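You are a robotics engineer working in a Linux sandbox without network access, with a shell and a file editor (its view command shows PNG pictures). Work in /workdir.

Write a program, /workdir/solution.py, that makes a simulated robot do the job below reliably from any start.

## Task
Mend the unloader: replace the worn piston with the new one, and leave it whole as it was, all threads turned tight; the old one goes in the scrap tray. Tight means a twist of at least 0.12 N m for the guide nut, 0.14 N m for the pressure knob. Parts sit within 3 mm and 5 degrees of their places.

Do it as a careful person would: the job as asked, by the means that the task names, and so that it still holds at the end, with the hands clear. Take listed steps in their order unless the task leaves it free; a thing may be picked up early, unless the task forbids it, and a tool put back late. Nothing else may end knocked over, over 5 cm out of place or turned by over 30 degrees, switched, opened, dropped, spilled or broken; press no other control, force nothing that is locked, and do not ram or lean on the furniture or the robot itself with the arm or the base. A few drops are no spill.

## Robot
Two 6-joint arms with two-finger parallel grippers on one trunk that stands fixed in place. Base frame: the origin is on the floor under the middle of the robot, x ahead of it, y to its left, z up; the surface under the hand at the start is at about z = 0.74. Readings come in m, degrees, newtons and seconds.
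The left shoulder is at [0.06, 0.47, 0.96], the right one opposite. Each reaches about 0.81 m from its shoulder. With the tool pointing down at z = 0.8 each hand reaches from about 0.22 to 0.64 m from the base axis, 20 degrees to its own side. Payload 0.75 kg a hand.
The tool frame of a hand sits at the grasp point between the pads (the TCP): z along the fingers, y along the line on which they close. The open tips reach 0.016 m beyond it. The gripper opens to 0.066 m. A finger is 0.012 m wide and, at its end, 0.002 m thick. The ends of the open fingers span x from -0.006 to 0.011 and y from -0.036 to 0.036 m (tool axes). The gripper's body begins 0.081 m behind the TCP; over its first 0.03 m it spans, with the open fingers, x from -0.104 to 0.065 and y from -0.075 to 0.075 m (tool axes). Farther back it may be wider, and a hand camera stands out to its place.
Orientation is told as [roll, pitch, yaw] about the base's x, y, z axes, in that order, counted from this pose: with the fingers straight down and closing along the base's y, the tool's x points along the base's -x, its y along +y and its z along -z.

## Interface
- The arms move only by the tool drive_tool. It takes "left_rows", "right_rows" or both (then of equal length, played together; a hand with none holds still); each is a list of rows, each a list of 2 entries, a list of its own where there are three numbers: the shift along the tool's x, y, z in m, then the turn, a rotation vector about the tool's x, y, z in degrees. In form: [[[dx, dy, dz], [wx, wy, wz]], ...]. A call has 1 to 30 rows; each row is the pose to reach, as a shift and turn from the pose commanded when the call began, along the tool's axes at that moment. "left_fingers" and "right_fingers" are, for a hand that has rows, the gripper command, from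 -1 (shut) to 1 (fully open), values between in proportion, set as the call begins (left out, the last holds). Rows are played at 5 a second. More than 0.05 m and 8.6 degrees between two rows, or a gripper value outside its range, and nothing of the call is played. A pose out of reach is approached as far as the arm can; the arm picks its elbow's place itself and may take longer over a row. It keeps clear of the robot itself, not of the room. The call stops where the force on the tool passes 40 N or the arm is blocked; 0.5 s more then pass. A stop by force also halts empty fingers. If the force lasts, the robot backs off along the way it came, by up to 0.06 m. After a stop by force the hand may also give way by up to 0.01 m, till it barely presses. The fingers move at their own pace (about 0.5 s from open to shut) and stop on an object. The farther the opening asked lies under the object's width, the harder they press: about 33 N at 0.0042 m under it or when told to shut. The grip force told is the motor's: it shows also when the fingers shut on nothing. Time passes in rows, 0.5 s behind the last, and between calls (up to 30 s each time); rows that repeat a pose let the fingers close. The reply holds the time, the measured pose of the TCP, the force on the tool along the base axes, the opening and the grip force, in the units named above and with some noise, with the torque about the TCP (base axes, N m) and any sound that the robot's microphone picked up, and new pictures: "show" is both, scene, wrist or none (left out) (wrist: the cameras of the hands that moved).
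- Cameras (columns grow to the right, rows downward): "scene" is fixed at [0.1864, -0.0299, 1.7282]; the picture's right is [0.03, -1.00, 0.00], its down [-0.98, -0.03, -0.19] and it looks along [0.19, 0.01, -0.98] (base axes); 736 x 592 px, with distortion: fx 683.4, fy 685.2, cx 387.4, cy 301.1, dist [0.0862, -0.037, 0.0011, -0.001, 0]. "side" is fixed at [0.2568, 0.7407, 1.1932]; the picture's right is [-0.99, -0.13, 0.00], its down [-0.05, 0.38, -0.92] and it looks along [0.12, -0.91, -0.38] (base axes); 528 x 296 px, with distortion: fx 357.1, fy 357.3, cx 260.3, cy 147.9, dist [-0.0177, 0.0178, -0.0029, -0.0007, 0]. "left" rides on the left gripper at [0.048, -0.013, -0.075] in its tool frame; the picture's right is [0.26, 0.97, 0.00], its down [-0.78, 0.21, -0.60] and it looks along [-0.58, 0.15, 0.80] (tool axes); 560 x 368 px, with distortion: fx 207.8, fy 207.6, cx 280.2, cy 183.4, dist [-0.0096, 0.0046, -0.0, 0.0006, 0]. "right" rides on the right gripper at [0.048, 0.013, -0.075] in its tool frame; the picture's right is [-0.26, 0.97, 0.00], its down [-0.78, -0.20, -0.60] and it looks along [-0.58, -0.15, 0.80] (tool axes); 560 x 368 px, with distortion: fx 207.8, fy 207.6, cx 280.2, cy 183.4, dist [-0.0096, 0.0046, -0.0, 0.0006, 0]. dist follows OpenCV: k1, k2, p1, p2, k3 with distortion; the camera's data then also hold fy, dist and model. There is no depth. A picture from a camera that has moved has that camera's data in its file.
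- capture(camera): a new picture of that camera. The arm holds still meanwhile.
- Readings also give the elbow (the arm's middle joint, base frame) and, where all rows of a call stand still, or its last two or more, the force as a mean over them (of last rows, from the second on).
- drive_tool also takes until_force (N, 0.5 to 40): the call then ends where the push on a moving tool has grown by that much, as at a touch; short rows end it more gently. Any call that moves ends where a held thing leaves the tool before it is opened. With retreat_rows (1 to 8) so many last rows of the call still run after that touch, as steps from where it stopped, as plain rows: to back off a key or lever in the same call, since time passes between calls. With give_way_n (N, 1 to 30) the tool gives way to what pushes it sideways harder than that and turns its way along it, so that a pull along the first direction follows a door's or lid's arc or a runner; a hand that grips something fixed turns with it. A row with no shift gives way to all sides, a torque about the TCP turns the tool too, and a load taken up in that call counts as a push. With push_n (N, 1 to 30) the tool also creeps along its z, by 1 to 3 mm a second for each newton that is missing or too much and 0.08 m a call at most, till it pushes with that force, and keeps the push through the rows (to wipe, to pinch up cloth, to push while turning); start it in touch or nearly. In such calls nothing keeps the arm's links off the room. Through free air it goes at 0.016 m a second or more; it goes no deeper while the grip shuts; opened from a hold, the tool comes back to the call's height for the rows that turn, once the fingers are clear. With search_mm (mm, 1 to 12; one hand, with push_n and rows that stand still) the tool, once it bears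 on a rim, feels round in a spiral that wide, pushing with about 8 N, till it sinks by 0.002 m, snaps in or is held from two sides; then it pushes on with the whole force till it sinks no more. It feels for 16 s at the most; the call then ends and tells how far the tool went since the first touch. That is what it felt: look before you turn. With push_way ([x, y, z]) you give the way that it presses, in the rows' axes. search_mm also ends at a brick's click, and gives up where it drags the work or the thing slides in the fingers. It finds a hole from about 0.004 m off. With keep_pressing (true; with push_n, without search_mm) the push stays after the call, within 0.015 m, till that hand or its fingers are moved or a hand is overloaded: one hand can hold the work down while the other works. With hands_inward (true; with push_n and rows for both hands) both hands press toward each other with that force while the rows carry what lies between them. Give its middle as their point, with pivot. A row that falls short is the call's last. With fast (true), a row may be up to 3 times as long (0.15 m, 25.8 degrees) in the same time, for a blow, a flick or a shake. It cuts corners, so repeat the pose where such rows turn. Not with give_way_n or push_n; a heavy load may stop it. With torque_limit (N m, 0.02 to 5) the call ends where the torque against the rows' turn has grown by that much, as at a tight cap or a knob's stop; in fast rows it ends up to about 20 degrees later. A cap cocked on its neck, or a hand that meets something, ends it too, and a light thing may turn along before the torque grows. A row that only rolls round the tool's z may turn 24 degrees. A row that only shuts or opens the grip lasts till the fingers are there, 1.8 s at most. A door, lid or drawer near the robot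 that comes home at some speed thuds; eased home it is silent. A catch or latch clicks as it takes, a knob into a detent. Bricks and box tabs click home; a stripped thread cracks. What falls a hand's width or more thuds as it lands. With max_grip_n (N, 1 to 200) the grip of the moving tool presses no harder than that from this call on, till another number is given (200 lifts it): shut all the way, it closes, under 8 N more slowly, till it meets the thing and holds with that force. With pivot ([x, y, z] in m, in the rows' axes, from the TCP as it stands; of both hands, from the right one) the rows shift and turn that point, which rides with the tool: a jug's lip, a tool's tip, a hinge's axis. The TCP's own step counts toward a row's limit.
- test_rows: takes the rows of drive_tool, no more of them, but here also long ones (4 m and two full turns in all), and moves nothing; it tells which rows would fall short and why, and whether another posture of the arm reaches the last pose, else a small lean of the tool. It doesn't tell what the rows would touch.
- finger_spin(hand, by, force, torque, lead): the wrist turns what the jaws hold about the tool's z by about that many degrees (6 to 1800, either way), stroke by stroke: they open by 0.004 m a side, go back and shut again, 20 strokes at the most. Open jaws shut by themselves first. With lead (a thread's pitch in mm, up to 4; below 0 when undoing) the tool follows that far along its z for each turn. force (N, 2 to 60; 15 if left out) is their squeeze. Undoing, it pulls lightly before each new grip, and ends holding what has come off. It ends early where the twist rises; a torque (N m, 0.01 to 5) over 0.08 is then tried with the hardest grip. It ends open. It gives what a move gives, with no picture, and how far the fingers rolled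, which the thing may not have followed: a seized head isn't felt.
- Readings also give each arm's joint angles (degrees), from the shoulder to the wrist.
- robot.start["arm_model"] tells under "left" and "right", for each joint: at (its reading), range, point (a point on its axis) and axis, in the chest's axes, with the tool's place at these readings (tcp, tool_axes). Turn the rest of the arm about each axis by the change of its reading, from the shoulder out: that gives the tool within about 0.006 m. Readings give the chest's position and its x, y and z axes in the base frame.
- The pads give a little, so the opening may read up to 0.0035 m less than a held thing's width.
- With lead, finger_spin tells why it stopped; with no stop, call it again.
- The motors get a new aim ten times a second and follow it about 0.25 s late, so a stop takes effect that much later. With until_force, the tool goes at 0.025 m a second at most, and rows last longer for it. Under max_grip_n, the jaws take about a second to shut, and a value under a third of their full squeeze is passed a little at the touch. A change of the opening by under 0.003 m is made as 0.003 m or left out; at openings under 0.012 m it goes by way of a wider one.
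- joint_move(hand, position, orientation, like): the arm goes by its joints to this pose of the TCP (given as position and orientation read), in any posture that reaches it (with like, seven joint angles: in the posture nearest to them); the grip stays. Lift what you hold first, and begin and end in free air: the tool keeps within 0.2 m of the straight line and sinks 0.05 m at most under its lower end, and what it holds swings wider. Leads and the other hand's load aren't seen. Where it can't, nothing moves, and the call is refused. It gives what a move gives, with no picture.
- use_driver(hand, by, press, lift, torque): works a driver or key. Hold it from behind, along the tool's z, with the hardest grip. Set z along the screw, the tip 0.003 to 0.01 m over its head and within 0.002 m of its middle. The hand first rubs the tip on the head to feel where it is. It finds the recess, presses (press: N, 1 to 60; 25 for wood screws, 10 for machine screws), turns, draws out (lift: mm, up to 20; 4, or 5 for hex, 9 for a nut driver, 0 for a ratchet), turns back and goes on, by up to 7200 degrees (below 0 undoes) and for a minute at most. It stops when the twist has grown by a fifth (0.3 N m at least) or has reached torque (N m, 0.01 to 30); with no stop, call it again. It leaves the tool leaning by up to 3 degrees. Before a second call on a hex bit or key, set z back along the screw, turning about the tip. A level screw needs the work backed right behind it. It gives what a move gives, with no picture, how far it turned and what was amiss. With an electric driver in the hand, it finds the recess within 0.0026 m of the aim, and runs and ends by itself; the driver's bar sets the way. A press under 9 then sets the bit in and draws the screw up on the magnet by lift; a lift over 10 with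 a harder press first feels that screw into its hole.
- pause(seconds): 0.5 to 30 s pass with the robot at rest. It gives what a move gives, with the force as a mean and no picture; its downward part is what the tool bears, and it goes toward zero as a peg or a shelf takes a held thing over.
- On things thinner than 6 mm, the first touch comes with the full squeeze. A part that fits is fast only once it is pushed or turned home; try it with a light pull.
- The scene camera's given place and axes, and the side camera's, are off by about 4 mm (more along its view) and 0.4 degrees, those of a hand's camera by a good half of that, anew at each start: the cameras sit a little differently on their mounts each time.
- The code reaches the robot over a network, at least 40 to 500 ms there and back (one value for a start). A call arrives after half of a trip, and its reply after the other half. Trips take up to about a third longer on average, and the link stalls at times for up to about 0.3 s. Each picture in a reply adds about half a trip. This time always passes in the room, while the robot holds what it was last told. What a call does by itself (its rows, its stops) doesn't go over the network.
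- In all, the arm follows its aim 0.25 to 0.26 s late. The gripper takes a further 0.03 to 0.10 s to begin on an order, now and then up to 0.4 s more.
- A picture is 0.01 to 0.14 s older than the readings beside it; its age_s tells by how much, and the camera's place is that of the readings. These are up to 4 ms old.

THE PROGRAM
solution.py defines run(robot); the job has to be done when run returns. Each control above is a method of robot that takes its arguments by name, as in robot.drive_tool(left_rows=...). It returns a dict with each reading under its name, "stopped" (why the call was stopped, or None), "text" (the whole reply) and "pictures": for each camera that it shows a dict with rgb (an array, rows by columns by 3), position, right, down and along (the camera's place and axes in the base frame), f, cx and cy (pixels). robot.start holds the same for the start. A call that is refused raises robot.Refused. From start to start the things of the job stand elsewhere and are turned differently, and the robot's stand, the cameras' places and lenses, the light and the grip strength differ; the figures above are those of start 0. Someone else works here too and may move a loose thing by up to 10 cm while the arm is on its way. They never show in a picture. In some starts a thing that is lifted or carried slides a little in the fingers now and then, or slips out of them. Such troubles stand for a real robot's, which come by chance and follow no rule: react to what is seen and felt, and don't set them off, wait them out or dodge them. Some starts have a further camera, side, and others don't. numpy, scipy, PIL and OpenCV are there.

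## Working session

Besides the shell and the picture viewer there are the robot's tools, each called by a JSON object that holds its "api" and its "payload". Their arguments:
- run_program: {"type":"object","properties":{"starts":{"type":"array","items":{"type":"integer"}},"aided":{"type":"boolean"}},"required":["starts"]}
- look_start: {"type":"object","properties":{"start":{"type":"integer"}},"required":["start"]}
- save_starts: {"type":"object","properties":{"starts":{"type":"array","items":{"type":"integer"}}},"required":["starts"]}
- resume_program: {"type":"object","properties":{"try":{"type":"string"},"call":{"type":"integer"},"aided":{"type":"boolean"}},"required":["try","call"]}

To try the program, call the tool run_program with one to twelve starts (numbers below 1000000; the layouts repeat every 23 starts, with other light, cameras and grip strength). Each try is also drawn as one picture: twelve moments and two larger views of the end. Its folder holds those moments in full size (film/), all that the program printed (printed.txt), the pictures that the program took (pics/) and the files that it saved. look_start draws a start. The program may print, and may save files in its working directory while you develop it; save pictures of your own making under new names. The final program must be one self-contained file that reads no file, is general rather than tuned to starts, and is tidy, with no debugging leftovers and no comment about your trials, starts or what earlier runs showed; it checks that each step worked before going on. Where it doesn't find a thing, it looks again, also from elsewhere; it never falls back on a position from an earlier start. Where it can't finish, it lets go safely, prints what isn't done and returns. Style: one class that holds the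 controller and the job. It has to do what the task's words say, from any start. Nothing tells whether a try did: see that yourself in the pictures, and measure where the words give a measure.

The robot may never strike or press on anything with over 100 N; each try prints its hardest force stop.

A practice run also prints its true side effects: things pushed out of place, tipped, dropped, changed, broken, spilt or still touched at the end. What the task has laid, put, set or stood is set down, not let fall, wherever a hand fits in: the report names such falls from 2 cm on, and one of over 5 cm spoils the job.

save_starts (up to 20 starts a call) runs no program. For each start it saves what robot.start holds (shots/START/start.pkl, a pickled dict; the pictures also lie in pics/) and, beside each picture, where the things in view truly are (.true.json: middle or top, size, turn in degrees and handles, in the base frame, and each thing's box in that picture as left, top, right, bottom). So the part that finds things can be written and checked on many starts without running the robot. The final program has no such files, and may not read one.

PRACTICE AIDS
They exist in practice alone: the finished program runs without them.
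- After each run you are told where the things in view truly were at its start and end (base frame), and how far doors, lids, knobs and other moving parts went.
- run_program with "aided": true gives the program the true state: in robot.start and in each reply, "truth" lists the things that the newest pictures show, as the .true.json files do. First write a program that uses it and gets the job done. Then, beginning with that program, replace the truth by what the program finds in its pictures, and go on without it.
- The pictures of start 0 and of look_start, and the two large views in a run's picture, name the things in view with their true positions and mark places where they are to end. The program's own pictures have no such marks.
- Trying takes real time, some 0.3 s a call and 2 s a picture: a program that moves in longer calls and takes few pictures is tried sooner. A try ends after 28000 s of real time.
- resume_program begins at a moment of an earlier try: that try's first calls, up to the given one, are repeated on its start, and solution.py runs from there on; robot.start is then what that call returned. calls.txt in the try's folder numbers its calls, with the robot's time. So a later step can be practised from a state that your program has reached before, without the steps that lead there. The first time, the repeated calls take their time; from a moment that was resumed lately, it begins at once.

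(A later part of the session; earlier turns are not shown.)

```bash
cd /workdir && sed -n 820,1220p main.py
```

```text
            steps.append((f"fit the {part.name}", lambda part=part: self.fit_part(part)))
        steps.append(("check the result", self.inspect))
        try:
            while steps:
                self.persist(steps[0][1])
                steps.pop(0)
            print("The unloader is mended.")
        except (RuntimeError, self.robot.Refused) as reason:
            print(f"Stopped: {reason}. Not done: {', '.join(name for name, _ in steps)}.")
            self.let_go()

    def persist(self, step):
        """Does the step, and takes it up again after each trouble."""
        for attempt in range(8):
            try:
                if attempt:
                    self.recover()
                return step()
            except LookupError as trouble:
                print(f"Trouble: {trouble}.")
        raise RuntimeError("the troubles do not end")

    def prepare(self):
        for self.hand in HANDS:
            if self.arm.mount is None:
                view = make_view(self.robot.start["pictures"][self.hand])
                self.arm.aim, self.arm.mount = self.angles(), inv(self.reading()) @ view.pose
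                self.find_fingers(view)
                recalibrate(self.arm, np.eye(4))
        for self.hand in HANDS:
            self.park()
        self.survey()
        if self.new.place == "lost":
            self.search(self.new)

    def take_off(self, part):
        if part.run and part.turned > 0:
            self.unscrew(part, part.turned + 100 * DEG)
        self.bring(part, "table")

    def fit_part(self, part):
        for _ in range(3):
            if not part.turned:
                self.bring(part, "valve")
            if not part.run or self.screw_on(part) and part.turned > 0.7 * part.run:
                return
            print(f"The {part.name} did not run down its thread; it comes off again.")
            self.take_off(part)
        raise RuntimeError(f"the {part.name} does not take its thread")

    def inspect(self):
        self.survey()
        if not self.tray_is_filled():
            self.worn.place = "lost"
            self.bring(self.worn, "tray")
            self.park()

    def recover(self):
        """Frees the hand, maps the table anew and finds what has been lost."""
        if self.held:
            self.lift()
            self.bring(self.held, "table")
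        elif self.now[self.hand + "_grip_force"] > 3 and self.opening() > 4 * MM:
            self.set_fingers(self.opening() + SPARE)
        self.survey()
        for part in self.parts:
            if part.place == "lost":
                self.search(part)

    def let_go(self):
        """Sets down what is held and takes the hand away."""
        try:
            if self.held:
                self.bring(self.held, "table")
            self.set_fingers(0.066)
            self.park()
        except (RuntimeError, LookupError, self.robot.Refused) as reason:
            print(f"The hand is not clear: {reason}.")

    # ------------------------------------------------------------ threads

    def unscrew(self, part, angle):
        self.approach_thread(part)
        while angle > 0:
            self.regrip(part, WRIST)
            turned = -self.roll(-WRIST - self.angles()[5])
            self.follow_thread(part, -turned)
            angle -= max(turned, 60 * DEG)
        self.unwind(part)

    def screw_on(self, part):
        """Runs the part down its thread. Returns whether it ended tight."""
        self.approach_thread(part)
        tight = False
        for _ in range(int(part.run / (1.7 * WRIST)) + 4):
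            self.regrip(part, -WRIST)
            self.follow_thread(part, self.roll(WRIST - self.angles()[5], torque_limit=0.08))
            tight = bool(self.now["stopped"]) and self.tighten(part)
            if tight:
                break
        self.unwind(part)
        return tight

    def tighten(self, part):
        if self.angles()[5] > WRIST - 45 * DEG:
            self.regrip(part, 0)
        self.set_fingers(0, 200)
        for _ in range(16):
            self.roll(2.5 * DEG)
            if self.twist() > TIGHT:
                self.send([self.arm.aim] * 3)
                if self.twist() > TIGHT - 0.04:
                    return True
        return False

    def twist(self):
        return self.now[self.hand + "_wrist_torque"][2]

    def approach_thread(self, part):
        self.use(self.worker)
        yaw = bearing(self.arm, self.valve[:3, 3])
        yaw += wrapped(heading(part.pose) - yaw, 60 * DEG) * part.flats
        self.travel(grasp_pose(part, yaw), part.width + SPARE)

    def follow_thread(self, part, turned):
        part.turned = np.clip(part.turned + turned, 0, part.run)
        z = part.loose - (part.loose - part.seat) * part.turned / part.run
        part.pose = upright(self.valve[:3, 3] + UP * z, heading(self.pose()))
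        if norm(gap(part.pose, self.pose() @ frame(UP * PAD))[:2]) > 6 * MM:
            raise LookupError(f"the fingers came off the {part.name}")

    def unwind(self, part, wrist=0.0):
        """Lets the part go and rolls the wrist to about that angle, from flat to flat."""
        self.set_fingers(part.width + SPARE)
        way = wrist - self.angles()[5]
        self.roll(np.trunc(way / (60 * DEG) + 0.08 * np.sign(way)) * 60 * DEG if part.flats else way)

    def regrip(self, part, wrist):
        self.unwind(part, wrist)
        for _ in range(5):
            self.settle(grasp_pose(part, heading(self.pose())), 0.9 * MM)
            self.set_fingers(0, 20)
            excess = self.opening() - part.width
            if abs(excess) < 2.2 * MM:
                return
            self.set_fingers(part.width + SPARE)
            if 0 < excess < 4.8 * MM:
                self.roll(-np.sign(self.angles()[5]) * 20 * DEG)
            else:
                part.pose[2, 3] += np.sign(excess) * 3 * MM
        raise RuntimeError(f"the fingers get no proper grip on the {part.name}")

    # ------------------------------------------------------------ carrying

    def bring(self, part, place):
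        """Takes the part to the valve, the tray or a free spot on the table, in as many moves as it needs."""
        sights = 0
        for _ in range(24):
            if part.place == "lost":
                self.search(part)
            if part.place == "tray":
                return
            target = "table" if self.held and place == "valve" else place
            move = self.plan(part, target, LEEWAYS[:2])
            if move is None and not self.held and self.make_room(middle(part, part.pose), part):
                continue
            move = move or self.plan(part, target, LEEWAYS[2:])
            if move is None and part.place == "table" and not part.missed:
                part.place, part.missed = "lost", 1
                raise LookupError(f"the {part.name} seems to be out of reach")
            if move is None:
                break
            self.use(move.hand)
            if part.place == "table" and sights < (1 if self.is_over(move.grasp) else 2):
                self.travel(self.hover(part, move), move.opening)
                self.locate(part)
                sights += 1
                continue
            if not self.held:
                self.pick(part, move)
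                if self.has_slid():
                    continue
            self.put(part, move)
            sights = 0
            if part.place == place and standing(part.pose):
                return
        raise RuntimeError(f"there is no way to bring the {part.name} to the {place}")

    def make_room(self, spot, part):
        """Moves another part away from spot, if one is near. Returns whether it did."""
        self.shun(spot, 0.13)
        others = [other for other in self.parts if other.place == "table" and other is not part]
        for other in sorted(others, key=lambda other: norm(other.pose[:3, 3] - spot)):
            if norm(other.pose[:3, 3] - spot) < 0.09 and self.plan(other, "table", LEEWAYS[:2]):
                self.bring(other, "table")
                return True
        return False

    def shun(self, spot, radius):
        """From now on, parts are set down within radius of spot only for want of a better place."""
        self.shunned = np.maximum(self.shunned, 0.15 * (1 - distances(spot) / radius))

    def hover(self, part, move):
        top = carry(part.pose, part.corners)[:, 2].max()
        return self.cleared(at_height(move.grasp, max(top + 0.03, move.grasp[2, 3] + 0.02)), move.opening)

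    def cleared(self, pose, opening):
        """The pose, raised as far as the hand needs to be clear of all things."""
        return shifted(pose, UP * max(0.012 - room(pose, hand_points(opening), self.heights()), 0))

    def is_over(self, grasp):
        return norm(gap(grasp, self.pose())[:2]) < 9 * MM and grasp[:3, 2] @ self.pose()[:3, 2] > 0.97

    def nearest_hand(self, point):
        return min(HANDS, key=lambda hand: norm(self.arms[hand].points[1] - point))

    def plan(self, part, place, leeways):
        """The next move, if there is one: a hand, its grasp, and the place, pose and lean in which it leaves the
        part. It goes to the table where the part has to be stood up first or passed on to the other hand."""
        hands = [self.hand] if self.held else sorted(HANDS, key=lambda hand: hand != self.worker)
        taker = self.nearest_hand(self.tray[:3, 3]) if place == "tray" else self.worker
        leeways = [Record(**vars(one), heights=self.heights(part, one.share, one.beside)) for one in leeways]
        for leeway, target, tipping, hand in product(leeways, dict.fromkeys((place, "table")), (True, False), hands):
            if hand != self.worker and "valve" in (target, part.place):
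                continue
            if target == "valve" and not standing(part.pose) or target == "tray" and tipping:
                continue
            for move in [self.taken] if self.held else self.grasps(hand, part, tipping, leeway):
                if target == "valve" and move.lean > LEANS[2]:
                    continue
                for spot in self.spots(part, target, hand, move.lean, taker):
                    pose = self.release(part, move, spot, leeway)
                    if pose is not None:
                        return Record(**{**vars(move), "place": target, "pose": pose})
        return None

    def grasps(self, hand, part, tipping, leeway):
        """The ways in which the hand can take the part, each with the lean at which it is to let go."""
        for way in tipping_ways(part, self.arms[hand]) if tipping else keeping_ways(part, self.arms[hand]):
            opening = min(way.girth + leeway.spare, 0.066)
            tools = (off_table(grasp_pose(part, yaw, way.lean, way.cant, way.level), opening) for yaw in way.yaws)
            grasp = next((tool for tool in tools if self.can_stand(hand, tool, opening, leeway)), None)
            if grasp is not None:
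                yield Record(hand=hand, grasp=grasp, hold=gripped(grasp, part.pose), lean=way.later, opening=opening,
                             girth=way.girth)

    def release(self, part, move, spot, leeway):
        """A pose in which the move can leave the part on spot, or None. A part that is neither standing nor being
        tipped is left so that it can be tipped up."""
        hold = self.hold if self.held else move.hold
        for turn in TURNS:
            tool = pointing(spot, bearing(self.arms[move.hand], spot) + turn, move.lean)
            pose = resting(part, (tool @ hold)[:3, :3], spot)
            if not self.can_stand(move.hand, off_table(pose @ inv(hold), move.opening), move.opening, leeway):
                continue
            left = (Record(**{**vars(part), "pose": upright(spot - UP * 2 * MM, error * DEG) @ frame(-spot) @ pose})
                    for error in (-8, 8))
            if (standing(pose) or move.lean not in LEANS or spot[2] > TABLE
                    or all(any(self.grasps(move.hand, one, True, leeway)) for one in left)):
                return pose
        return None

    def can_stand(self, hand, tool, opening, leeway):
        """Whether the hand gets down to the pose tool without meeting anything, the robot's trunk included.
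        A grasp that has failed on the table is not tried again."""
        if any(norm(way[:3]) < 0.012 and norm(way[3:]) < 8 * DEG for way in (gap(tool, one) for one in self.failed)):
            return False
        points = hand_points(opening)
        tips = points[:, 2] > -10 * MM
        return (carry(tool, points)[:, 0].min() > 0.155 and carry(tool, -UP * 0.17)[0] > TRUNK
                and room(tool, points[~tips], leeway.heights) > leeway.over
                and room(tool, points[tips], leeway.heights) > -3 * MM
                and reaches(self.arms[hand], tool) and reaches(self.arms[hand], at_height(tool, HOVER)))

    def spots(self, part, place, hand, lean, taker):
        """Spots for the part, best first. On the table the hand taker has to reach them, too."""
        if place == "valve":
            return [self.valve[:3, 3] + UP * part.loose]
        if place == "tray":
            within = np.abs(carry(inv(self.tray), GRID)[..., :2])
            score, allowed = -norm(within, axis=2), (within < [0.038, 0.053]).all(2)
        else:
            clear = depth(self.bare & (relief(self.things(part)) == 0)) - part.radius
            away = distances(self.valve[:3, 3])
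            score = np.minimum(clear, 0.05) - 0.15 * away - 0.1 * (0.38 - GRID[..., 0]).clip(0) - self.shunned
            allowed = (clear > 0.015) & (away > 0.095) & (away < 0.26) & (GRID[..., 0] > 0.24)
            allowed &= self.within_reach(taker, LEANS[1])
        allowed &= self.within_reach(hand, lean if lean in LEANS else 0.0)
        floor = UP * TRAY_FLOOR * (place == "tray")
        return [spot + floor for spot in peaks(np.where(allowed, score, -1), -1, 24, 0.025)]

    def within_reach(self, hand, lean):
        arm = self.arms[hand]
        if lean not in arm.ranges:
            yaw = bearing(arm, self.valve[:3, 3])
            poses = {radius: at_height(pointing(arm.points[1] + spin(UP * yaw)[:, 0] * radius, yaw, lean), HOVER)
                     for radius in np.arange(0.72, 0.4, -0.01)}
            arm.ranges[lean] = next((radius for radius, pose in poses.items() if reaches(arm, pose)), 0)
        return distances(arm.points[1]) < arm.ranges[lean] - 3 * MM

    def pick(self, part, move):
        if norm(gap(move.grasp, self.pose())[:2]) > (move.opening - move.girth) / 4:
            self.travel(self.hover(part, move), move.opening)
        self.travel(move.grasp, move.opening)
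        self.settle(move.grasp, 0.8 * MM)
        self.shut_on(part, move, part.squeeze)
        tool, fitted = self.pose(), part.place == "valve"
        self.held, self.taken, self.hold, self.grip = part, move, gripped(tool, part.pose), self.opening()
        part.place, self.dangle = "hand", 0.0
        if not fitted:
            self.check_hold(resting=True)
        elif part.run and not self.comes_free(tool):
            self.held, part.place, part.turned = None, "valve", 100 * DEG
            self.set_fingers(move.opening)
            raise LookupError(f"the {part.name} is still on its thread")
        move.hold = self.hold
        self.lift(tool)

    def comes_free(self, tool):
        """Whether the held part follows a light pull upwards from the pose tool."""
        for pull in (8, 15):
            self.move(shifted(tool, UP * pull * MM), free=False)
            if self.pose()[2, 3] > tool[2, 3] + 3.5 * MM:
                return True
        self.move(tool, free=False)
        return False

    def shut_on(self, part, move, squeeze):
        """Shuts the fingers and checks their opening. On the valve, too wide means that they are too low."""
        self.set_fingers(0, squeeze)
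        excess = self.opening() - move.girth
        if -6 * MM < excess < 2.5 * MM:
            return
        self.set_fingers(move.opening)
        self.failed += [move.grasp] * (part.place == "table")
        if excess > 0 and part.place == "valve":
            part.pose = shifted(part.pose, UP * 3 * MM)
        else:
            part.place = "lost"
        raise LookupError(f"the fingers did not shut on the {part.name}")

    def lift(self, tool=None):
        """Raises the held part straight up, till it is seen to be clear of what is under it."""
        part, tool = self.held, self.pose() if tool is None else tool
        floor = self.stack_top() if self.over_valve(tool @ self.hold) else TABLE + 0.022
        for attempt in range(4):
            lowest = carry(self.pose() @ self.hold, part.corners)[:, 2].min() - self.dangle
            if lowest < floor + 3 * MM:
                self.move(at_height(tool, self.pose()[2, 3] + floor + 8 * MM - lowest), 0.007, free=False)
            elif attempt:
                return
            self.check_hold()

    def over_valve(self, pose):
        return norm(gap(self.valve, pose)[:2]) < 0.025

    def put(self, part, move):
        """Leaves the held part as planned. One that won't go on the valve stays in the hand, clear of it."""
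        if move.place != "valve":
            self.set_down(part, move.pose, move.place)
        elif not self.insert(part, move.pose):
            print(f"The {part.name} has to be taken anew.")
            return self.lift()
        part.pose, part.place, part.turned, part.missed, self.held = move.pose, move.place, 0.0, 0, None
        self.set_fingers(move.opening)
        if move.place == "valve":
            self.shut_on(part, move, 15)
            self.set_fingers(move.opening)

    def set_down(self, part, pose, place):
        self.travel(shifted(pose @ inv(self.hold), UP * (0.045 + self.dangle)))
        self.check_hold()
        if place == "tray":
            self.check_tray(pose[:3, 3])
        tool = pose @ inv(self.hold)
        self.move(shifted(tool, UP * (10 * MM + self.dangle)), 0.015)
        if self.sink(tool) > 12 * MM + self.dangle:
            self.shun(pose[:3, 3], 0.06)
            raise LookupError(f"something is in the way of the {part.name}")
        pose[:2, 3] = (self.pose() @ self.hold)[:2, 3]

    def insert(self, part, pose):
        """Brings the part beside the valve, over it, and down into its place; where it meets a rim, it tries next
        to it. Returns whether the part went in. It gives up as soon as the part has slid in the fingers."""
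        height = self.stack_top() - pose[2, 3]
        aside = gap(self.pose() @ self.hold, pose)[:3] * (1 - UP)
        for offset in (aside * min(1, (part.radius + 0.03) / (norm(aside) + MM)), 0):
            self.travel(shifted(pose @ inv(self.hold), offset + UP * (height + 12 * MM + self.dangle)))
            self.check_hold()
            if self.has_slid():
                return False
        height += self.dangle
        for probe in PROBES:
            tool = shifted(pose @ inv(self.hold), probe)
            self.settle(shifted(tool, UP * (height + 6 * MM)), 0.6 * MM)
            height = self.sink(tool)
            if height < 5 * MM:
                return True
            self.move(shifted(tool, UP * (height + 6 * MM)))
            self.check_hold()
            if self.has_slid():
```

```bash
cd /workdir && sed -n 1220,1600p main.py
```

```text
            if self.has_slid():
                break
        return False

    def has_slid(self):
        change = gap(self.hold, self.taken.hold)
        return norm(change[:3]) > 6 * MM or norm(change[3:]) > 6 * DEG

    def sink(self, tool):
        """Goes down to tool and a little farther, or till the part bears on something. Returns the height left."""
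        height = self.pose()[2, 3] - tool[2, 3]
        for _ in range(12):
            before, aim = height, max(height - 11 * MM, -5 * MM)
            self.move(shifted(tool, UP * aim), 0.006, free=False)
            height = self.pose()[2, 3] - tool[2, 3]
            if height < 1.5 * MM or before - height < 0.3 * (before - aim):
                break
        return height

    def stack_top(self):
        shapes = placed(VALVE, self.valve) + self.fitted_parts()
        return max(s.corners[:, 2].max() for s in shapes)

    # ------------------------------------------------------------ seeing

    def look(self, camera=None, without=None):
        """A new view; by default from the hand in use. Given a part, it knows what other things may hide it."""
        view = make_view(self.robot.capture(camera=camera or self.hand)["pictures"][camera or self.hand])
        if camera is None:
            view.angles = solve(self.arm, view.pose @ inv(self.arm.mount), self.angles(), chain)[0]
            view.pose, view.tool = camera_pose(self.arm, view.angles), true_chain(self.arm, view.angles)[0]
            view.cover = placed(finger_solids(self.opening(), "finger", 1.2, 50), inv(view.pose) @ view.tool)
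        if without:
            view.cover += placed(self.things(without), inv(view.pose), False)
        return view

    def fitted_parts(self):
        return [s for part in self.parts if part.place == "valve"
                for s in placed(part.shape, part.pose, part is self.knob)]

    def part_solids(self, without=None):
        return [s for part in self.parts if part.place not in ("lost", "hand") and part is not without
                for s in placed(part.shape, part.pose)]

    def things(self, without=None):
        """The solids of all known things that are not in the hand."""
        if self.valve is None:
            return []
        return placed(VALVE, self.valve) + placed(TRAY, self.tray) + self.part_solids(without)

    def heights(self, without=None, share=1.0, beside=4 * MM):
        """A map of what the hand has to clear. As long as a part is lost, it may be on top of the valve."""
        ground, things = np.where(self.ground > 0.05, self.ground, self.ground * share), self.things(without)
        if self.valve is not None and any(part.place == "lost" for part in self.parts):
            things += placed(KNOB, self.valve @ frame(UP * self.knob.loose))
        return cv2.dilate(np.maximum(ground, relief(things)), disc(beside))

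    def survey(self):
        """Takes the hand away and maps the table: with the scene camera, and with the hands' if that won't do."""
        self.park()
        self.scene = self.look("scene")
        if self.valve is None:
            valve, self.tray = self.sought(find_valve, "unloader"), self.sought(find_tray, "scrap tray")
            self.valve, self.first, self.worker = valve, self.scene, self.nearest_hand(valve[:3, 3])
            for part in self.parts:
                part.pose = valve @ frame(UP * part.seat)
        else:
            self.tray = self.sought(find_tray, "scrap tray")
        self.overviews = []
        self.map_table()
        dazzled = glare_map(self.scene)[distances(self.valve[:3, 3]) < 0.2].mean() > 0.3
        if dazzled or any(part.missed for part in self.parts):
            self.overviews = [self.overview(hand, *way) for hand in HANDS for way in OVERVIEWS]
            self.park()
            self.map_table()

    def overview(self, hand, turn, back, height, lean):
        """A view of the table from high over the hand's side of it."""
        self.use(hand)
        turn *= np.sign(self.arm.points[1][1])
        self.travel(self.vantage(self.valve[:3, 3], turn * DEG, back * MM, height * MM, lean * DEG), 0.066)
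        view = self.look()
        view.cover = placed(finger_solids(self.opening(), "finger", 5, 70), inv(view.pose) @ view.tool)
        return view

    def map_table(self):
        """Tells bare table from unexplained things. Overviews fill in where the scene picture is washed out."""
        edges, self.marks = edge_map(self.scene), np.zeros(CELLS, bool)
        if self.overviews:
            sights = [in_sight(view, self.things()) for view in self.overviews]
            self.marks = np.any([sight & edge_map(view) for sight, view in zip(sights, self.overviews)], 0)
            edges |= glare_map(self.scene) & (self.marks | ~np.any(sights, 0))
        self.bare = bare_table(edges, self.valve)
        self.strange = ~self.bare & ~grown(hidden(self.scene, self.things()), 5 * MM)
        bulky = grown(depth(self.strange) > 5 * MM, 6 * MM) & self.strange
        self.ground = np.clip(1.5 * depth(bulky), 0.04, 0.27).astype(np.float32) * bulky

    def sought(self, finder, name):
        """What finder makes of the scene picture, or else of a new one, or of another camera's."""
        found = finder(self.scene)
        for camera in ("scene", "side", *HANDS):
            if found is None and camera in self.robot.start["pictures"]:
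                found = finder(self.look(camera))
        if found is None:
            raise RuntimeError(f"the {name} is not to be seen")
        return found

    def search(self, part):
        """Finds a part: by the scene picture, or back on the valve, or all round where it was last."""
        if part is self.worn and self.tray_is_filled():
            part.place, part.pose = "tray", self.tray
            return
        spots = self.likely_spots(part)
        if any(self.examine(part, spot) for spot in spots):
            return
        part.missed += 1
        if self.over_valve(part.pose) and self.knob.place != "valve" and part.missed % 2:
            part.place, part.pose = "valve", upright(self.valve[:3, 3] + UP * part.loose, heading(part.pose))
            return
        if part.missed < 2 or spots and self.make_room(spots[0], part):
            raise LookupError(f"the {part.name} may have been hidden")
        around = [np.r_[part.pose[:2, 3], TABLE] + spin(UP * 2 * np.pi * k / count) @ [radius, 0, 0]
                  for radius, count in ((0, 1), (0.06, 6), (0.12, 12)) for k in range(count)]
        if not any(self.examine(part, spot) for spot in around if read_map(grown(self.bare, 0.03), spot)):
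            raise (LookupError if part.missed < 3 else RuntimeError)(f"the {part.name} is not to be found")

    def likely_spots(self, part):
        """Where the latest survey suggests that the part is, best first."""
        known = self.part_solids() + placed(KNOB, self.valve @ frame(UP * self.knob.seat))
        spots = fresh_spots(self.scene, self.first, part, known)
        if part is self.new:
            likely = piston_spots(self.scene, self.strange)
            spots = likely[:1] + spots + likely[1:]
        return lone_spots(self.marks, self.bare, part.pose[:3, 3]) + spots

    def tray_is_filled(self):
        inside = (np.abs(carry(inv(self.tray), GRID)[..., :2]) < [0.055, 0.07]).all(2)
        yellow, rust = (overhead(self.scene, self.scene.tones[tone], 0.01) for tone in ("brass", "rust"))
        return bool(regions(inside & (yellow < 0.42 * np.median(yellow[inside])) & (rust > 0), 5e-5))

    def examine(self, part, spot):
        """Whether the hand's camera finds the part, in whatever attitude, near spot."""
        self.use(self.worker if read_map(self.within_reach(self.worker, LEANS[3]), spot) else self.nearest_hand(spot))
        floors = np.unique(relief(self.things(part))[distances(spot) < 0.025].round(3))
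        groups = [poses for floor in floors[floors < 0.01] for poses in attitudes(part, spot + UP * floor)]
        for turn, back in ((0, 35), (50, 0)) if groups else ():
            self.travel(self.cleared(self.vantage(spot, turn * DEG, back * MM, 100 * MM, 0), 0.066), 0.066)
            pose = recognise(self.look(without=part), part, groups, 0.036)
            if pose is not None and read_map(relief(self.things(part)), middle(part, pose)) < 0.01:
                part.pose, part.place = pose, "table"
                self.unmap(part)
                return True
        return False

    def unmap(self, part):
        """Takes the part out of the map of unexplained things."""
        solids = placed(part.shape, part.pose)
        covered = grown(np.any([hidden(view, solids) for view in [self.scene] + self.overviews], 0), 8 * MM)
        for region in regions(self.strange):
            if (region & covered).sum() > 0.4 * region.sum():
                covered |= region
        self.ground *= ~covered

    def locate(self, part):
        """Finds the part under the hand, where it was left, or else from a little higher."""
        spot = middle(part, part.pose) - UP * rise(part, part.pose)
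        pose = recognise(self.look(without=part), part, attitudes(part, spot), 0.015, expected=True)
        if pose is not None:
            part.pose = pose
        elif not self.examine(part, np.r_[spot[:2], TABLE]):
            part.place = "lost"
            raise LookupError(f"the {part.name} is not where it was")

    def check_hold(self, resting=False):
        """Measures how the part sits in the fingers. If it can't be made out, it is taken to dangle from them."""
        part, view = self.held, self.look(without=self.held)
        pose = view.tool @ self.hold
        if resting:
            found = fit(view, looks(part, pose), pose, [1.5 * MM, 0.7 * MM, 0.3 * MM, 1e-5, 1e-5, 1e-5])
        else:
            found = fit_held(view, part, pose)
        if found.share > 0.45 and found.count > 15:
            self.hold, self.dangle = inv(view.tool) @ found.pose, 0.0
        elif not resting:
            self.dangle = min(part.height - part.pad + PAD, 0.035)
        return found

    def check_tray(self, foot):
        view = self.look()
        points = carry(inv(view.pose), GRID[distances(foot) < 0.018] + UP * TRAY_FLOOR)
        cover = view.cover + placed(self.held.shape, inv(view.pose) @ view.tool @ self.hold)
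        pixels = project(view, points[first_hit(cover, points) < 0])
        yellow = map_coordinates(view.tones["brass"], pixels.T[::-1], order=1, mode="nearest") > 0.2
        if len(yellow) > 10 and yellow.mean() < 0.8:
            raise LookupError("the tray is not where it was")

    def find_fingers(self, view):
        """Learns from the open fingers how the camera sits on the hand. The clearest view counts."""
        found = fit_fingers(Record(**{**vars(view), "pose": self.arm.mount, "cover": []}), self.opening())
        if self.arm.fingers is None or found.share > self.arm.fingers.share:
            self.arm.fingers = Record(error=-found.x, weight=whitener(found, 0.3 * MM, 0.2 * DEG), share=found.share)

    def calibrate(self):
        """Views the valve from several sides, till the arm's model foretells where it shows."""
        for turn, back, height, lean in VANTAGES:
            self.travel(self.vantage(self.valve[:3, 3], turn * DEG, back * MM, height * MM, lean * DEG), 0.066)
            miss = self.sight_valve()
            if len(self.arm.sightings) >= 5 and miss < 1.8 * MM:
                return
        if len(self.arm.sightings) < 4:
            raise RuntimeError(f"the {self.hand} camera does not make out the unloader")

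    def vantage(self, point, turn, back, height, lean):
        """A pose that faces point; where that is too far, it leans out more and then stays back."""
        ahead = bearing(self.arm, point)
        way, across = spin(UP * ahead)[:, :2].T
        wanted = pointing(point + UP * height - spin(UP * turn) @ way * back, ahead + turn, lean)
        wanted[0, 3] += max(0, TRUNK + 0.02 - carry(wanted, -UP * 0.17)[0])
        for step in range(40):
            extra = min(step * 5 * DEG, 30 * DEG - lean)
            pose = shifted(wanted, np.r_[-way * max(step - 6, 0) * 0.01, -across * extra])
            if reaches(self.arm, shifted(pose, way * 0.01)):
                break
        return pose

    def sight_valve(self):
        """Adds a view of the valve to the arm's calibration. Returns by how much the model had missed it."""
        view, shape = self.look(), VALVE + placed(self.fitted_parts(), inv(self.valve))
        if self.arm.fingers.share < 0.9:
            self.find_fingers(view)
        grid = np.linspace(-1, 1, 41) * (0.08 if self.arm.sightings else 0.2)
        pans = np.array([frame(axes=spin([a, b, 0])) for a in grid for b in grid])
        found = max((fit(view, shape, guess, [0.02] * 3 + [0.1] * 3)
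                     for guess in best_guesses(view, shape, [self.valve], pans, 2)), key=lambda f: f.count)
        if found.count < 80 or found.share < 0.6:
            return np.inf
        self.arm.sightings.append((view.angles, inv(view.pose) @ found.pose, whitener(found, 0.3 * MM, 0.15 * DEG)))
        recalibrate(self.arm, self.valve)
        return norm(gap(found.pose, self.valve)[:3])

    # ------------------------------------------------------------ moving the hand that is in use

    @property
    def arm(self):
        return self.arms[self.hand]

    def use(self, hand):
        if hand != self.hand:
            self.park()
            self.hand = hand
        if not self.arm.sightings:
            self.calibrate()

    def park(self):
        goal = pointing([0.28, np.sign(self.arm.points[1][1]) * 0.42, 1.05], 0)
        if norm(gap(goal, self.pose())[:3]) > 0.04:
            self.travel(goal)

    def opening(self):
        return self.now[self.hand + "_opening"]

    def reading(self):
        axes = Rotation.from_euler("xyz", self.now[self.hand + "_orientation"], degrees=True).as_matrix()
        return frame(self.now[self.hand + "_position"], axes @ DOWN)

    def angles(self):
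        """The joint angles, made finer with the help of the pose that is read."""
        told = np.radians(self.now[self.hand + "_joint angles"])[JOINTS] * self.arm.signs
        pose, slope = chain(self.arm, told)
        weight = np.r_[[1 / (0.1 * MM)] * 3, [1 / (0.05 * DEG)] * 3]
        rows = np.r_[slope * weight[:, None], np.eye(6) / (0.06 * DEG)]
        return told + np.linalg.lstsq(rows, np.r_[gap(self.reading(), pose) * weight, np.zeros(6)], rcond=None)[0]

    def pose(self):
        return true_chain(self.arm, self.angles())[0]

    def travel(self, goal, opening=None):
        """Goes to goal over the top of whatever is in between."""
        start = self.pose()
        if norm(gap(goal, start)[:2]) < 0.012 and norm(gap(goal, start)[3:]) < 15 * DEG:
            return self.move(goal, 0.02, opening=opening)
        points, heights = hand_points(max(opening or 0, self.opening())), self.heights()
        if self.held:
            points = np.r_[points, carry(self.hold, self.held.corners - UP * self.dangle)]
        path = self.route(start, goal, 0.01)
        along = np.array([norm(gap(pose, start)[:2]) for pose in path])
        least = np.array([pose[2, 3] + 0.012 - room(pose, points, np.maximum(heights, 0.064)) for pose in path])
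        raised = []
        for pose in self.route(start, goal, 0.026):
            apart = np.abs(along - norm(gap(pose, start)[:2]))
            raised.append(at_height(pose, max(pose[2, 3], (least - (apart - 0.04).clip(0)).max())))
        if raised[0][2, 3] > start[2, 3] + 6 * MM:
            self.move(raised[0], 0.02)
        self.play(raised[1:], opening=opening)
        if raised[-1][2, 3] > goal[2, 3] + 3 * MM:
            if norm(gap(goal, self.pose())[:2]) > 3 * MM:
                self.move(raised[-1])
            self.move(goal, 0.02)

    def route(self, start, goal, pace):
        """The straight way. Where the tool or the wrist has to turn far, it turns as when the joints run evenly."""
        angles, way = self.angles(), gap(goal, start)
        run = solve(self.arm, goal, self.arm.zero)[0] - angles
        if norm(way[3:]) < 45 * DEG and abs(run[5]) < np.pi:
            return [start] + line(start, goal, pace)
        count = int(max(norm(way[:3]) / pace, np.abs(run).max() / (7 * DEG))) + 1
        return [frame(start[:3, 3] + way[:3] * part, true_chain(self.arm, angles + run * part)[0][:3, :3])
                for part in np.r_[0, np.arange(0.5, count) / count]] + [goal]

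    def settle(self, goal, within):
        for _ in range(6):
            miss = gap(goal, self.pose())
            if norm(miss[:2]) < within and abs(miss[2]) < 1.6 * MM and norm(miss[3:]) < 0.7 * DEG:
                return
            self.move(goal)

    def move(self, goal, pace=0.03, free=True, opening=None):
        self.play(line(self.pose(), goal, pace), free, opening)

    def play(self, poses, free=True, opening=None):
        """Leads the joints through poses, aiming ahead of each by its friction. In free air the miss that
        is left at the end corrects the record of where the motors aim."""
        arm, before = self.arm, self.angles()
        angles, slack, aims = before, arm.aim - before, [arm.aim]
        for pose in poses:
            target = solve(arm, pose, angles)[0]
            low, high = friction_band(arm, target)
            share = np.clip((target - angles) / (0.15 * DEG), -1, 1)
            slack = np.clip(slack, low, high)
            slack += np.abs(share) * (np.where(share > 0, high, low) - slack)
            angles = target
            aims += even_steps(arm, aims[-1], angles + slack)
        aims = aims[1:] + [aims[-1]] * 2 + [angles]
        for call in np.array_split(aims, (len(aims) + 29) // 30):
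            self.send(call, opening)
            if self.now["stopped"]:
                raise LookupError(f"the hand was stopped ({self.now['stopped']})")
        arm.doubt += (np.abs(angles - before)[1:5].max() / (10 * DEG)) ** 2 + 0.05
        if free:
            gain = arm.doubt / (arm.doubt + 1)
            arm.aim += gain * (self.angles() - angles)
            arm.doubt *= 1 - gain

    def set_fingers(self, opening, squeeze=200):
        self.send([self.arm.aim], opening, max_grip_n=squeeze)

    def roll(self, angle, **options):
        """Turns the last joint alone. Returns how far it went."""
        count, before = int(np.ceil(abs(angle) / (23.9 * DEG))), self.angles()[5]
        if count:
            rows = [[[0, 0, 0], [0, 0, angle / DEG * (k + 1) / count]] for k in range(count)]
            self.drive(rows, self.arm.aim + np.eye(6)[5] * angle, **options)
        return self.angles()[5] - before

    def send(self, aims, opening=None, **options):
        origin = inv(chain(self.arm, self.arm.aim)[0])
        steps = [gap(origin @ chain(self.arm, aim)[0], np.eye(4)) for aim in aims]
        if opening is not None:
            options[self.hand + "_fingers"] = float(np.clip(opening / 0.033 - 1, -1, 1))
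        self.drive([[step[:3].tolist(), np.degrees(step[3:]).tolist()] for step in steps], aims[-1], **options)

    def drive(self, rows, aim, **options):
        self.now = self.robot.drive_tool(**{self.hand + "_rows": rows}, **options)
        self.arm.aim = aim.copy()
        if self.now["stopped"]:
            self.arm.aim, self.arm.doubt = self.angles(), 1.0
        if self.held and self.opening() < self.grip - 4.5 * MM:
            part, self.held = self.held, None
            part.place, part.pose = "lost", self.pose() @ self.hold
            raise LookupError(f"the {part.name} slipped out of the fingers")


def run(robot):
    Mender(robot).mend()
```

```bash
cd /workdir && cat cx.sh | head; cat trial.py | head -90; ./cx.sh 052_start206 "came off" 14 4 2 200 | head -60
```

```text
#!/bin/bash
# context: run pattern before after [max]
grep -v -E "shut [0-9]|settle \(|hardest at|!! (bring|fit_part|take_off|put|insert|travel|lift|pick|make_room)" runs/$1/dev.txt | grep -B$3 -A$4 -m${5:-1} -E "$2" | sed -E 's/ +/ /g; s/ Mz [-.0-9]+//; s/ Fz [-0-9]+//; s/\(the readings.*//; s/; the commanded.*//' | cut -c1-${6:-185}
"""dev wrapper: logs, truth, state saving"""
import sys, pickle, time, functools, traceback, os
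import numpy as np, cv2
import main
from main import *
np.set_printoptions(precision=1,suppress=True,linewidth=220)
class Proxy:
    def __init__(s,robot,dev): s.r=robot; s.d=dev; s.start=robot.start; s.Refused=robot.Refused
    def __getattr__(s,name):
        f=getattr(s.r,name)
        def g(**k):
            try: r=f(**k)
            except s.Refused as e:
                s.d.log('REFUSED',e,str(k)[:300]); raise
            finally: s.d.n+=1
            if r.get('truth'): s.d.truth=r['truth']
            extra=[l for l in r['text'].split('\n') if l.strip() and not l.startswith(('left_','right_','time','chest','taken','left joints','right joints','stops so far'))]
            if extra: s.d.log('   >>',name,' | '.join(extra)[:230])
            return r
        return g
CONFIG=dict(drop=0.0,most=99,only='',seed=0)
class Dev(Mender):
    def __init__(s,robot):
        s.f=open('dev.txt','w',buffering=1); s.n=0; s.t0=time.time(); s.truth=robot.start.get('truth') or []; s.level=0; s.nv=0
        super().__init__(Proxy(robot,s))
        s.rng=np.random.default_rng(int(np.abs(robot.start['left_position']).sum()*1e4)+CONFIG['seed']); robot.start.setdefault('pictures',{}); [robot.start['pictures'].setdefault(k,None) for k in ('scene','left','right')]; s.fuse=None; s.dropped=set()
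    def pick(s,part,move):
        key=(part.name,s.new.place=='valve'); s.fuse=None
        if key not in s.dropped and len(s.dropped)<CONFIG['most'] and CONFIG['only'] in part.name and s.rng.random()<CONFIG['drop']:
            s.fuse=s.rng.uniform(.02,.24); s.key=key
        return super().pick(part,move)
    def play(s,poses,free=True,opening=None):
        if s.held and s.fuse is not None:
            at=s.pose()
            for k,p in enumerate(poses):
                s.fuse-=norm(gap(p,at)[:3]); at=p
                if s.fuse<0:
                    s.fuse=None; s.dropped.add(s.key); part=s.held
                    if not s.over_valve(p) and (p@s.hold)[2,3]>TABLE+.03: p=p@frame(axes=spin(np.r_[s.rng.normal(0,7*DEG,2),0]))
                    Mender.play(s,poses[:k]+line(poses[k-1] if k else s.pose(),p,.03),free,opening)
                    s.log('## DROP',part.name,'foot',s.rel((s.pose()@s.hold)[:3,3]))
                    s.set_fingers(part.width+.012); s.set_fingers(0); return
        return super().play(poses,free,opening)
    def set_fingers(s,opening,squeeze=200):
        super().set_fingers(opening,squeeze)
        if opening==0: s.log('shut %.1f/%.0fN z %.1f'%(s.opening()*1000,s.now[s.hand+'_grip_force'],s.rel(s.pose()[:3,3])[2]))
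    def overview(s,hand,*a):
        v=super().overview(hand,*a); s.log('overview',s.where()); return v
    def map_table(s):
        super().map_table()
        if s.overviews: s.save('map')
    def log(s,*a): print(f'[{s.n} {s.now["time"]:.0f}s]'+' '*s.level,*a,file=s.f)
    def rel(s,p): return (np.array(p)-(s.valve[:3,3] if s.valve is not None else 0))*1000
    def where(s):
        T=s.pose(); h=s.hand
        return 'tcp %s tilt %s yaw %.0f j6 %.0f el %.0f open %.1f/%.0fN Fz %.0f Mz %.2f'%(s.rel(T[:3,3]),np.degrees(T[:2,2]),np.degrees(heading(T)),s.now[h+'_joint angles'][6]*s.arm.signs[5],s.now[h+'_joint angles'][3],s.opening()*1000,s.now[h+'_grip_force'],s.now[h+'_wrist_force'][2],s.twist())
    def true(s,name):
        for t in s.truth:
            if 'centre' in t and name.split()[-1] in t['name'] and (name.split()[0] in t['name'] or 'piston' not in name) and 'collar' not in t['name']:
                return '%s yaw %s tilt %s z %s'%((np.array(t['centre'][:2])-s.v0)*1000,t['yaw'],t['tilt'],(np.array(t['foot_top_z'])-TABLE)*1000)
    def prepare(s):
        super().prepare()
    def survey(s):
        super().survey()
        if not hasattr(s,'v0'):
            k=[t for t in s.truth if t['name']=='pressure knob']; s.v0=np.array(k[0]['centre'][:2]) if k else s.valve[:2,3]
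        s.log('survey tray',s.rel(s.tray[:3,3])[:2],'true',(s.true('scrap tray') or '')[:14],'; '.join(p.name[:4]+s.true(p.name) for p in s.parts if s.true(p.name) and p.place!='valve'))
    def look(s,camera=None,without=None):
        v=super().look(camera,without); s.nv+=1; s.last=v
        d={k:x for k,x in vars(v).items() if k not in('tones','colour')}
        pickle.dump(dict(view=d,valve=s.valve,tray=s.tray,hand=s.hand,opening=s.opening(),truth=s.truth,parts=[(p.name,p.place,p.pose,s.hold) for p in s.parts]),open(f'view_{s.n:03d}.pkl','wb'))
        return v
    def save(s,name):
        d={k:v for k,v in s.__dict__.items() if k not in('robot','f','now','t0','last','rng','fuse','dropped')}
        pickle.dump(d,open(f'state_{s.n:03d}_{name}.pkl','wb'))
    def load(s,path):
        s.__dict__.update(pickle.load(open(path,'rb'))); s.level=0
        fresh=Mender(s.robot)
        for p,q in zip(s.parts,fresh.parts):
            for k,x in vars(q).items():
                if k not in ('place','pose','turned','missed') or not hasattr(p,k): setattr(p,k,x)
        for k,x in vars(fresh).items(): s.__dict__.setdefault(k,x)
        s.overviews=s.overviews or []
        if s.marks is None: s.marks=np.zeros(CELLS,bool)
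        for a in s.arms.values():
            if isinstance(a.fingers,tuple): a.fingers=Record(error=a.fingers[0],weight=a.fingers[1],share=.8)
def show(x):
    if isinstance(x,Record):
        if hasattr(x,'name'): return x.name
        if hasattr(x,'grasp'): return '%s lean %.0f>%.0f yaw %.0f %s %s'%(x.hand,np.degrees(np.arccos(-x.grasp[2,2])),np.degrees(x.lean),np.degrees(heading(x.grasp)),x.place,x.pose[:3,3]*1000)
[184 353s] travel (2) tcp [-43.3 -9.6 137.5] tilt [6.4 6.7] yaw 47 j6 0 el 80 open 23.2/30N
[185 353s] check_hold (1) = fit n24 0.40 x[-0. -0.1 0.6 0. 0. -0. ] est [-43.4 -10.4 113.3] yaw 47 tilt 0.3 true [-44. -10.] yaw 15.0 tilt 1 z [114. 132.]
[187 357s] travel (2) tcp [ -0.5 -0.3 150.6] tilt [6.4 7.2] yaw 47 j6 -3 el 67 open 23.2/30N
[188 357s] check_hold (1) = fit n50 0.60 x[-0.2 0.1 0.7 0. -0.2 -0. ] est [ -0.7 -1. 127.1] yaw 47 tilt 0.4 true [-1. -1.] yaw 15.0 tilt 0 z [128. 145.]
[197 373s] sink (5) = -0.0007 tcp [ 0.4 0.4 87.8] tilt [6.4 6.8] yaw 47 j6 -3 el 71 open 23.2/30N
[197 373s] insert (15) = True tcp [ 0.4 0.4 87.8] tilt [6.4 6.8] yaw 47 j6 -3 el 71 open 23.2/30N
[200 377s] put (18) tcp [ 2. 2.5 88.2] tilt [6.9 7.3] yaw 47 j6 -3 el 71 open 42.4/0N
[200 377s] bring (26) tcp [ 2. 2.5 88.2] tilt [6.9 7.3] yaw 47 j6 -3 el 71 open 42.4/0N
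[201 379s] travel (1) tcp [ 1. 1.4 91.4] tilt [0.1 0.3] yaw 47 j6 -3 el 56 open 39.6/0N
[206 387s] regrip (5) tcp [ 0.6 -0.3 86.7] tilt [0.2 0. ] yaw 166 j6 -122 el 57 open 23.4/17N
[210 397s] regrip (3) tcp [ 0.3 0.1 88.3] tilt [ 0. -0.1] yaw 179 j6 -135 el 57 open 23.4/17N
[215 408s] regrip (4) tcp [ 0.3 -0.1 86.9] tilt [ 0.1 -0. ] yaw 178 j6 -135 el 57 open 23.4/18N
[219 418s] regrip (3) tcp [ 0. 0.1 85.8] tilt [-0. -0.] yaw 178 j6 -135 el 57 open 23.4/17N
[220 418s] >> drive_tool stopped in row 11 (right hand): the torque grew by the amount asked
[220 421s] !! screw_on LookupError('the fingers came off the guide nut') tcp [-9.1 3.4 85.6] tilt [-0.9 -0.6] yaw -19 j6 63 el 57 open 23.2/17N
[223 429s] travel (2) tcp [-155.8 -358.7 306.7] tilt [0.9 1.2] yaw 1 j6 6 el 117 open 40.0/0N
[224 429s] survey tray [ 17. 215.8] true [ 15. 214.] ya pres[ 37. -136.] yaw 101.0 tilt 0 z [ 0. 66.]; spri[106. -95.] yaw -103.0 tilt 0 z [ 0. 32.]; worn[-13. 176.] yaw -78.0 tilt 0 z [ 4. 68.]
[224 429s] > fit_part guide nut real 603
[227 438s] travel (3) tcp [ 0.7 0.1 87.2] tilt [0.1 0.3] yaw 41 j6 2 el 57 open 40.0/0N
```

```bash
cd /workdir && ls runs/052_start206 | head -20; ./cx.sh 052_start206 "came off" 0 30 1 200 | head -40; grep -c . runs/052_start206/calls.txt; sed -n 218,232p runs/052_start206/calls.txt | cut -c1-300
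```

```text
calls.txt
dev.txt
film
film.png
pics
printed.txt
solution.py
state_015_take_off_pressureknob.pkl
state_059_take_off_spring.pkl
state_075_take_off_guidenut.pkl
state_119_bring_wornpiston.pkl
state_134_fit_part_newpiston.pkl
state_161_fit_part_guidenut.pkl
state_174_fit_part_guidenut.pkl
state_224_fit_part_guidenut.pkl
state_240_fit_part_spring.pkl
state_267_fit_part_pressureknob.pkl
state_326_inspect_.pkl
view_003.pkl
view_005.pkl
[220 421s] !! screw_on LookupError('the fingers came off the guide nut') tcp [-9.1 3.4 85.6] tilt [-0.9 -0.6] yaw -19 j6 63 el 57 open 23.2/17N
[223 429s] travel (2) tcp [-155.8 -358.7 306.7] tilt [0.9 1.2] yaw 1 j6 6 el 117 open 40.0/0N
[224 429s] survey tray [ 17. 215.8] true [ 15. 214.] ya pres[ 37. -136.] yaw 101.0 tilt 0 z [ 0. 66.]; spri[106. -95.] yaw -103.0 tilt 0 z [ 0. 32.]; worn[-13. 176.] yaw -78.0 tilt 0 z [ 4. 68.]
[224 429s] > fit_part guide nut real 603
[227 438s] travel (3) tcp [ 0.7 0.1 87.2] tilt [0.1 0.3] yaw 41 j6 2 el 57 open 40.0/0N
[233 446s] regrip (6) tcp [ 0.7 -0.1 85.2] tilt [0.2 0.1] yaw 161 j6 -117 el 57 open 23.6/17N
[234 446s] >> drive_tool stopped in row 2 (right hand): the torque grew by the amount asked
[238 452s] tighten (4) = True tcp [ 4.6 -1.6 85.4] tilt [0.7 0.2] yaw 156 j6 -113 el 57 open 23.2/30N
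[240 454s] screw_on (16) = True tcp [ 1.4 -0.9 84.7] tilt [0.3 0. ] yaw 94 j6 -50 el 58 open 40.2/0N
[240 454s] fit_part (16) tcp [ 1.4 -0.9 84.7] tilt [0.3 0. ] yaw 94 j6 -50 el 58 open 40.2/0N
[240 454s] > fit_part spring real 633
[240 454s] > bring spring valve real 633
[240 454s] plan (0) = right lean 0>0 yaw 32 valve [441.2 -67. 819. ] tcp [ 1.4 -0.9 84.7] tilt [0.3 0. ] yaw 94 j6 -50 el 58 open 40.2/0N
[244 464s] travel (4) tcp [105.4 -96.7 60.3] tilt [-0.2 0.2] yaw 32 j6 -3 el 47 open 35.2/0N
[245 464s] locate (1) est [104.8 -96.7 -0. ] yaw 0 tilt 0.0 true [106. -95.] yaw -103.0 tilt 0 z [ 0. 32.]
[245 464s] plan (0) = right lean 0>0 yaw 32 valve [441.2 -67. 819. ] tcp [105.4 -96.7 60.3] tilt [-0.2 0.2] yaw 32 j6 -3 el 47 open 35.2/0N
[246 466s] travel (1) tcp [104.9 -96.3 20. ] tilt [ 0.1 -0.1] yaw 32 j6 -3 el 49 open 35.2/0N
[248 468s] check_hold (1) = fit n31 0.70 x[-0.7 -0.5 -0.1 0. -0. 0. ] est [104.4 -97.4 -0.1] yaw 32 tilt 0.1 true [105. -95.] yaw -103.0 tilt 0 z [ 0. 32.]
[250 470s] check_hold (1) = fit n42 1.00 x[ 0.9 0.1 -1.7 -0. -0.1 0. ] est [103.3 -96.5 21.6] yaw 33 tilt 0.1 true [103. -95.] yaw -103.0 tilt 0 z [23. 56.]
[252 472s] check_hold (1) = fit n39 0.97 x[ 0.3 0.1 -0.5 -0. 0. -0. ] est [104.2 -96.3 23.9] yaw 33 tilt 0.1 true [104. -95.] yaw -103.0 tilt 0 z [26. 58.]
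[252 472s] lift (4) tcp [103.8 -96.2 46.3] tilt [-0. -0.] yaw 33 j6 -3 el 48 open 19.8/14N
[252 472s] pick (7) tcp [103.8 -96.2 46.3] tilt [-0. -0.] yaw 33 j6 -3 el 48 open 19.8/14N
[254 478s] travel (2) tcp [ 27.6 -25.5 137.7] tilt [-0. -0.] yaw 47 j6 -7 el 52 open 19.8/14N
[255 478s] check_hold (1) = fit n39 0.97 x[ 0.1 -0. -0.1 -0. 0. 0. ] est [ 28.1 -25.5 115.2] yaw 47 tilt 0.1 true [ 28. -25.] yaw -89.0 tilt 0 z [117. 149.]
[256 480s] travel (1) tcp [ -1.1 -1.2 138.2] tilt [ 0. -0.2] yaw 47 j6 -3 el 54 open 19.8/13N
[257 480s] check_hold (1) = fit n40 1.00 x[-0.3 0.1 0.3 -0. 0.1 0. ] est [ -0.8 -1.4 116. ] yaw 47 tilt 0.3 true [-1. -1.] yaw -89.0 tilt 0 z [118. 150.]
[264 492s] sink (4) = -0.0020 tcp [ 0.7 -0.3 99.2] tilt [0.1 0.1] yaw 47 j6 -3 el 56 open 19.8/14N
[264 492s] insert (12) = True tcp [ 0.7 -0.3 99.2] tilt [0.1 0.1] yaw 47 j6 -3 el 56 open 19.8/14N
[267 496s] put (15) tcp [ 0.4 -1.1 96.7] tilt [0.2 0.1] yaw 47 j6 -3 el 57 open 35.8/0N
[267 496s] bring (27) tcp [ 0.4 -1.1 96.7] tilt [0.2 0.1] yaw 47 j6 -3 el 57 open 35.8/0N
[267 496s] fit_part (27) tcp [ 0.4 -1.1 96.7] tilt [0.2 0.1] yaw 47 j6 -3 el 57 open 35.8/0N
329
218 415.9 s drive_tool
219 417.7 s drive_tool
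220 420.8 s drive_tool
221 421.9 s drive_tool
222 424.0 s drive_tool
223 429.1 s drive_tool
224 429.3 s capture
225 434.7 s drive_tool
226 436.2 s drive_tool
227 437.7 s drive_tool
228 438.6 s drive_tool
229 440.6 s drive_tool
230 442.1 s drive_tool
231 443.6 s drive_tool
232 445.1 s drive_tool
```

```bash
cd /workdir && grep -l "came off" runs/04[5-9]*/dev.txt runs/05*/dev.txt | head -20; for r in 052_start202 052_start207; do ./cx.sh $r "insert \([0-9]+\) = False" 8 3 1 200 | head -14; done
```

```text
runs/050_start174/dev.txt
runs/052_start206/dev.txt
[278 544s] plan (0) = left lean 0>0 yaw -58 valve [437.5 76.2 798. ] tcp [-124.7 -4. 97.9] tilt [ 0.3 -0. ] yaw -57 j6 2 el 88 open 54.9/0N
[279 548s] travel (1) tcp [-122.8 -8.5 23.6] tilt [ 0. -0.] yaw -58 j6 3 el 88 open 54.9/0N
[282 551s] check_hold (1) = fit n100 0.86 x[-1.2 -0.5 0.1 -0. 0. 0. ] est [-124.7 -5.9 0.1] yaw -58 tilt 0.1 true [-124. -7.] yaw 99.0 tilt 0 z [ 0. 66.]
[284 554s] check_hold (1) = fit n98 0.84 x[-0.1 -0.1 0.1 0.1 0.1 -0. ] est [-124.9 -4.3 28.5] yaw -58 tilt 0.5 true [-124. -6.] yaw 99.0 tilt 0 z [29. 95.]
[284 554s] lift (2) tcp [-123.8 -5. 51.1] tilt [0. 0.4] yaw -58 j6 3 el 89 open 39.5/33N
[284 554s] pick (6) tcp [-123.8 -5. 51.1] tilt [0. 0.4] yaw -58 j6 3 el 89 open 39.5/33N
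[286 560s] travel (2) tcp [-48.6 -2. 147.4] tilt [-0.3 -0. ] yaw -46 j6 -1 el 70 open 38.6/33N
[287 560s] check_hold (1) = fit n109 0.94 x[-0.1 0.1 3.4 -0. -9. -0. ] est [-51.4 0.2 90.1] yaw -46 tilt 9.1 true [-48. -4.] yaw 118.0 tilt 8 z [ 87. 159.]
[287 560s] insert (3) = False tcp [-48.6 -2. 147.4] tilt [-0.3 -0. ] yaw -46 j6 -1 el 70 open 38.6/33N
[288 560s] check_hold (1) = fit n106 0.91 x[ 0.1 0. 0.1 -0.1 -0.2 -0. ] est [-51.3 0.2 90.2] yaw -46 tilt 8.9 true [-48. -4.] yaw 118.0 tilt 8 z [ 87. 159.]
[288 560s] lift (1) tcp [-48.6 -2. 147.4] tilt [-0.3 -0. ] yaw -46 j6 -1 el 70 open 38.6/33N
[288 560s] put (4) tcp [-48.6 -2. 147.4] tilt [-0.3 -0. ] yaw -46 j6 -1 el 70 open 38.6/33N
[232 432s] travel (2) tcp [ 14. -47. 144.4] tilt [ 0.2 -0. ] yaw 46 j6 -5 el 61 open 39.0/33N
[233 432s] check_hold (1) = fit n96 0.81 x[ 0. -0.1 -0.3 0.1 -0. -0. ] est [ 13.6 -48. 121.4] yaw 46 tilt 0.2 true [ 15. -47.] yaw 116.0 tilt 0 z [122. 188.]
[234 435s] travel (1) tcp [ -1.5 1.9 145.3] tilt [ 0.2 -0.2] yaw 46 j6 -0 el 50 open 39.0/33N
[235 435s] check_hold (1) = fit n84 0.70 x[-0.1 -0.1 0.1 -0. -0. -0. ] est [ -1.9 0.7 122.3] yaw 46 tilt 0.3 true [-1. 2.] yaw 116.0 tilt 0 z [123. 189.]
[245 453s] sink (5) = 0.0183 tcp [ 2.1 3.9 99.3] tilt [0.6 0.7] yaw 46 j6 0 el 54 open 39.0/32N
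[247 454s] check_hold (1) = fit n77 0.63 x[-0.4 -0. 0.6 -0.1 0.1 -0. ] est [ 0.2 0.1 84.6] yaw 46 tilt 0.2 true [3. 4.] yaw 118.0 tilt 7 z [ 82. 154.]
[255 468s] sink (2) = 0.0163 tcp [ 2.5 2.5 96.6] tilt [0.4 0.4] yaw 46 j6 -0 el 54 open 39.0/32N
[257 469s] check_hold (1) = fit n102 0.82 x[ 0.9 0.1 -0.5 -0.2 2.1 -0. ] est [ 0.8 -1.1 81.8] yaw 46 tilt 13.9 true [6. 5.] yaw 120.0 tilt 11 z [ 77. 152.]
[257 469s] insert (27) = False tcp [ 3. 1.7 104.2] tilt [0.2 0.3] yaw 46 j6 -1 el 53 open 39.0/32N
[259 473s] check_hold (1) = fit n91 0.73 x[-0. -0.2 0. -0.1 -0.1 -0. ] est [ 0.7 -2.7 121.4] yaw 46 tilt 14.2 true [6. 4.] yaw 120.0 tilt 12 z [116. 192.]
[259 473s] lift (2) tcp [ 2.8 0.4 143.8] tilt [ 0. -0.1] yaw 46 j6 -1 el 49 open 39.0/32N
[259 473s] put (29) tcp [ 2.8 0.4 143.8] tilt [ 0. -0.1] yaw 46 j6 -1 el 49 open 39.0/32N
```

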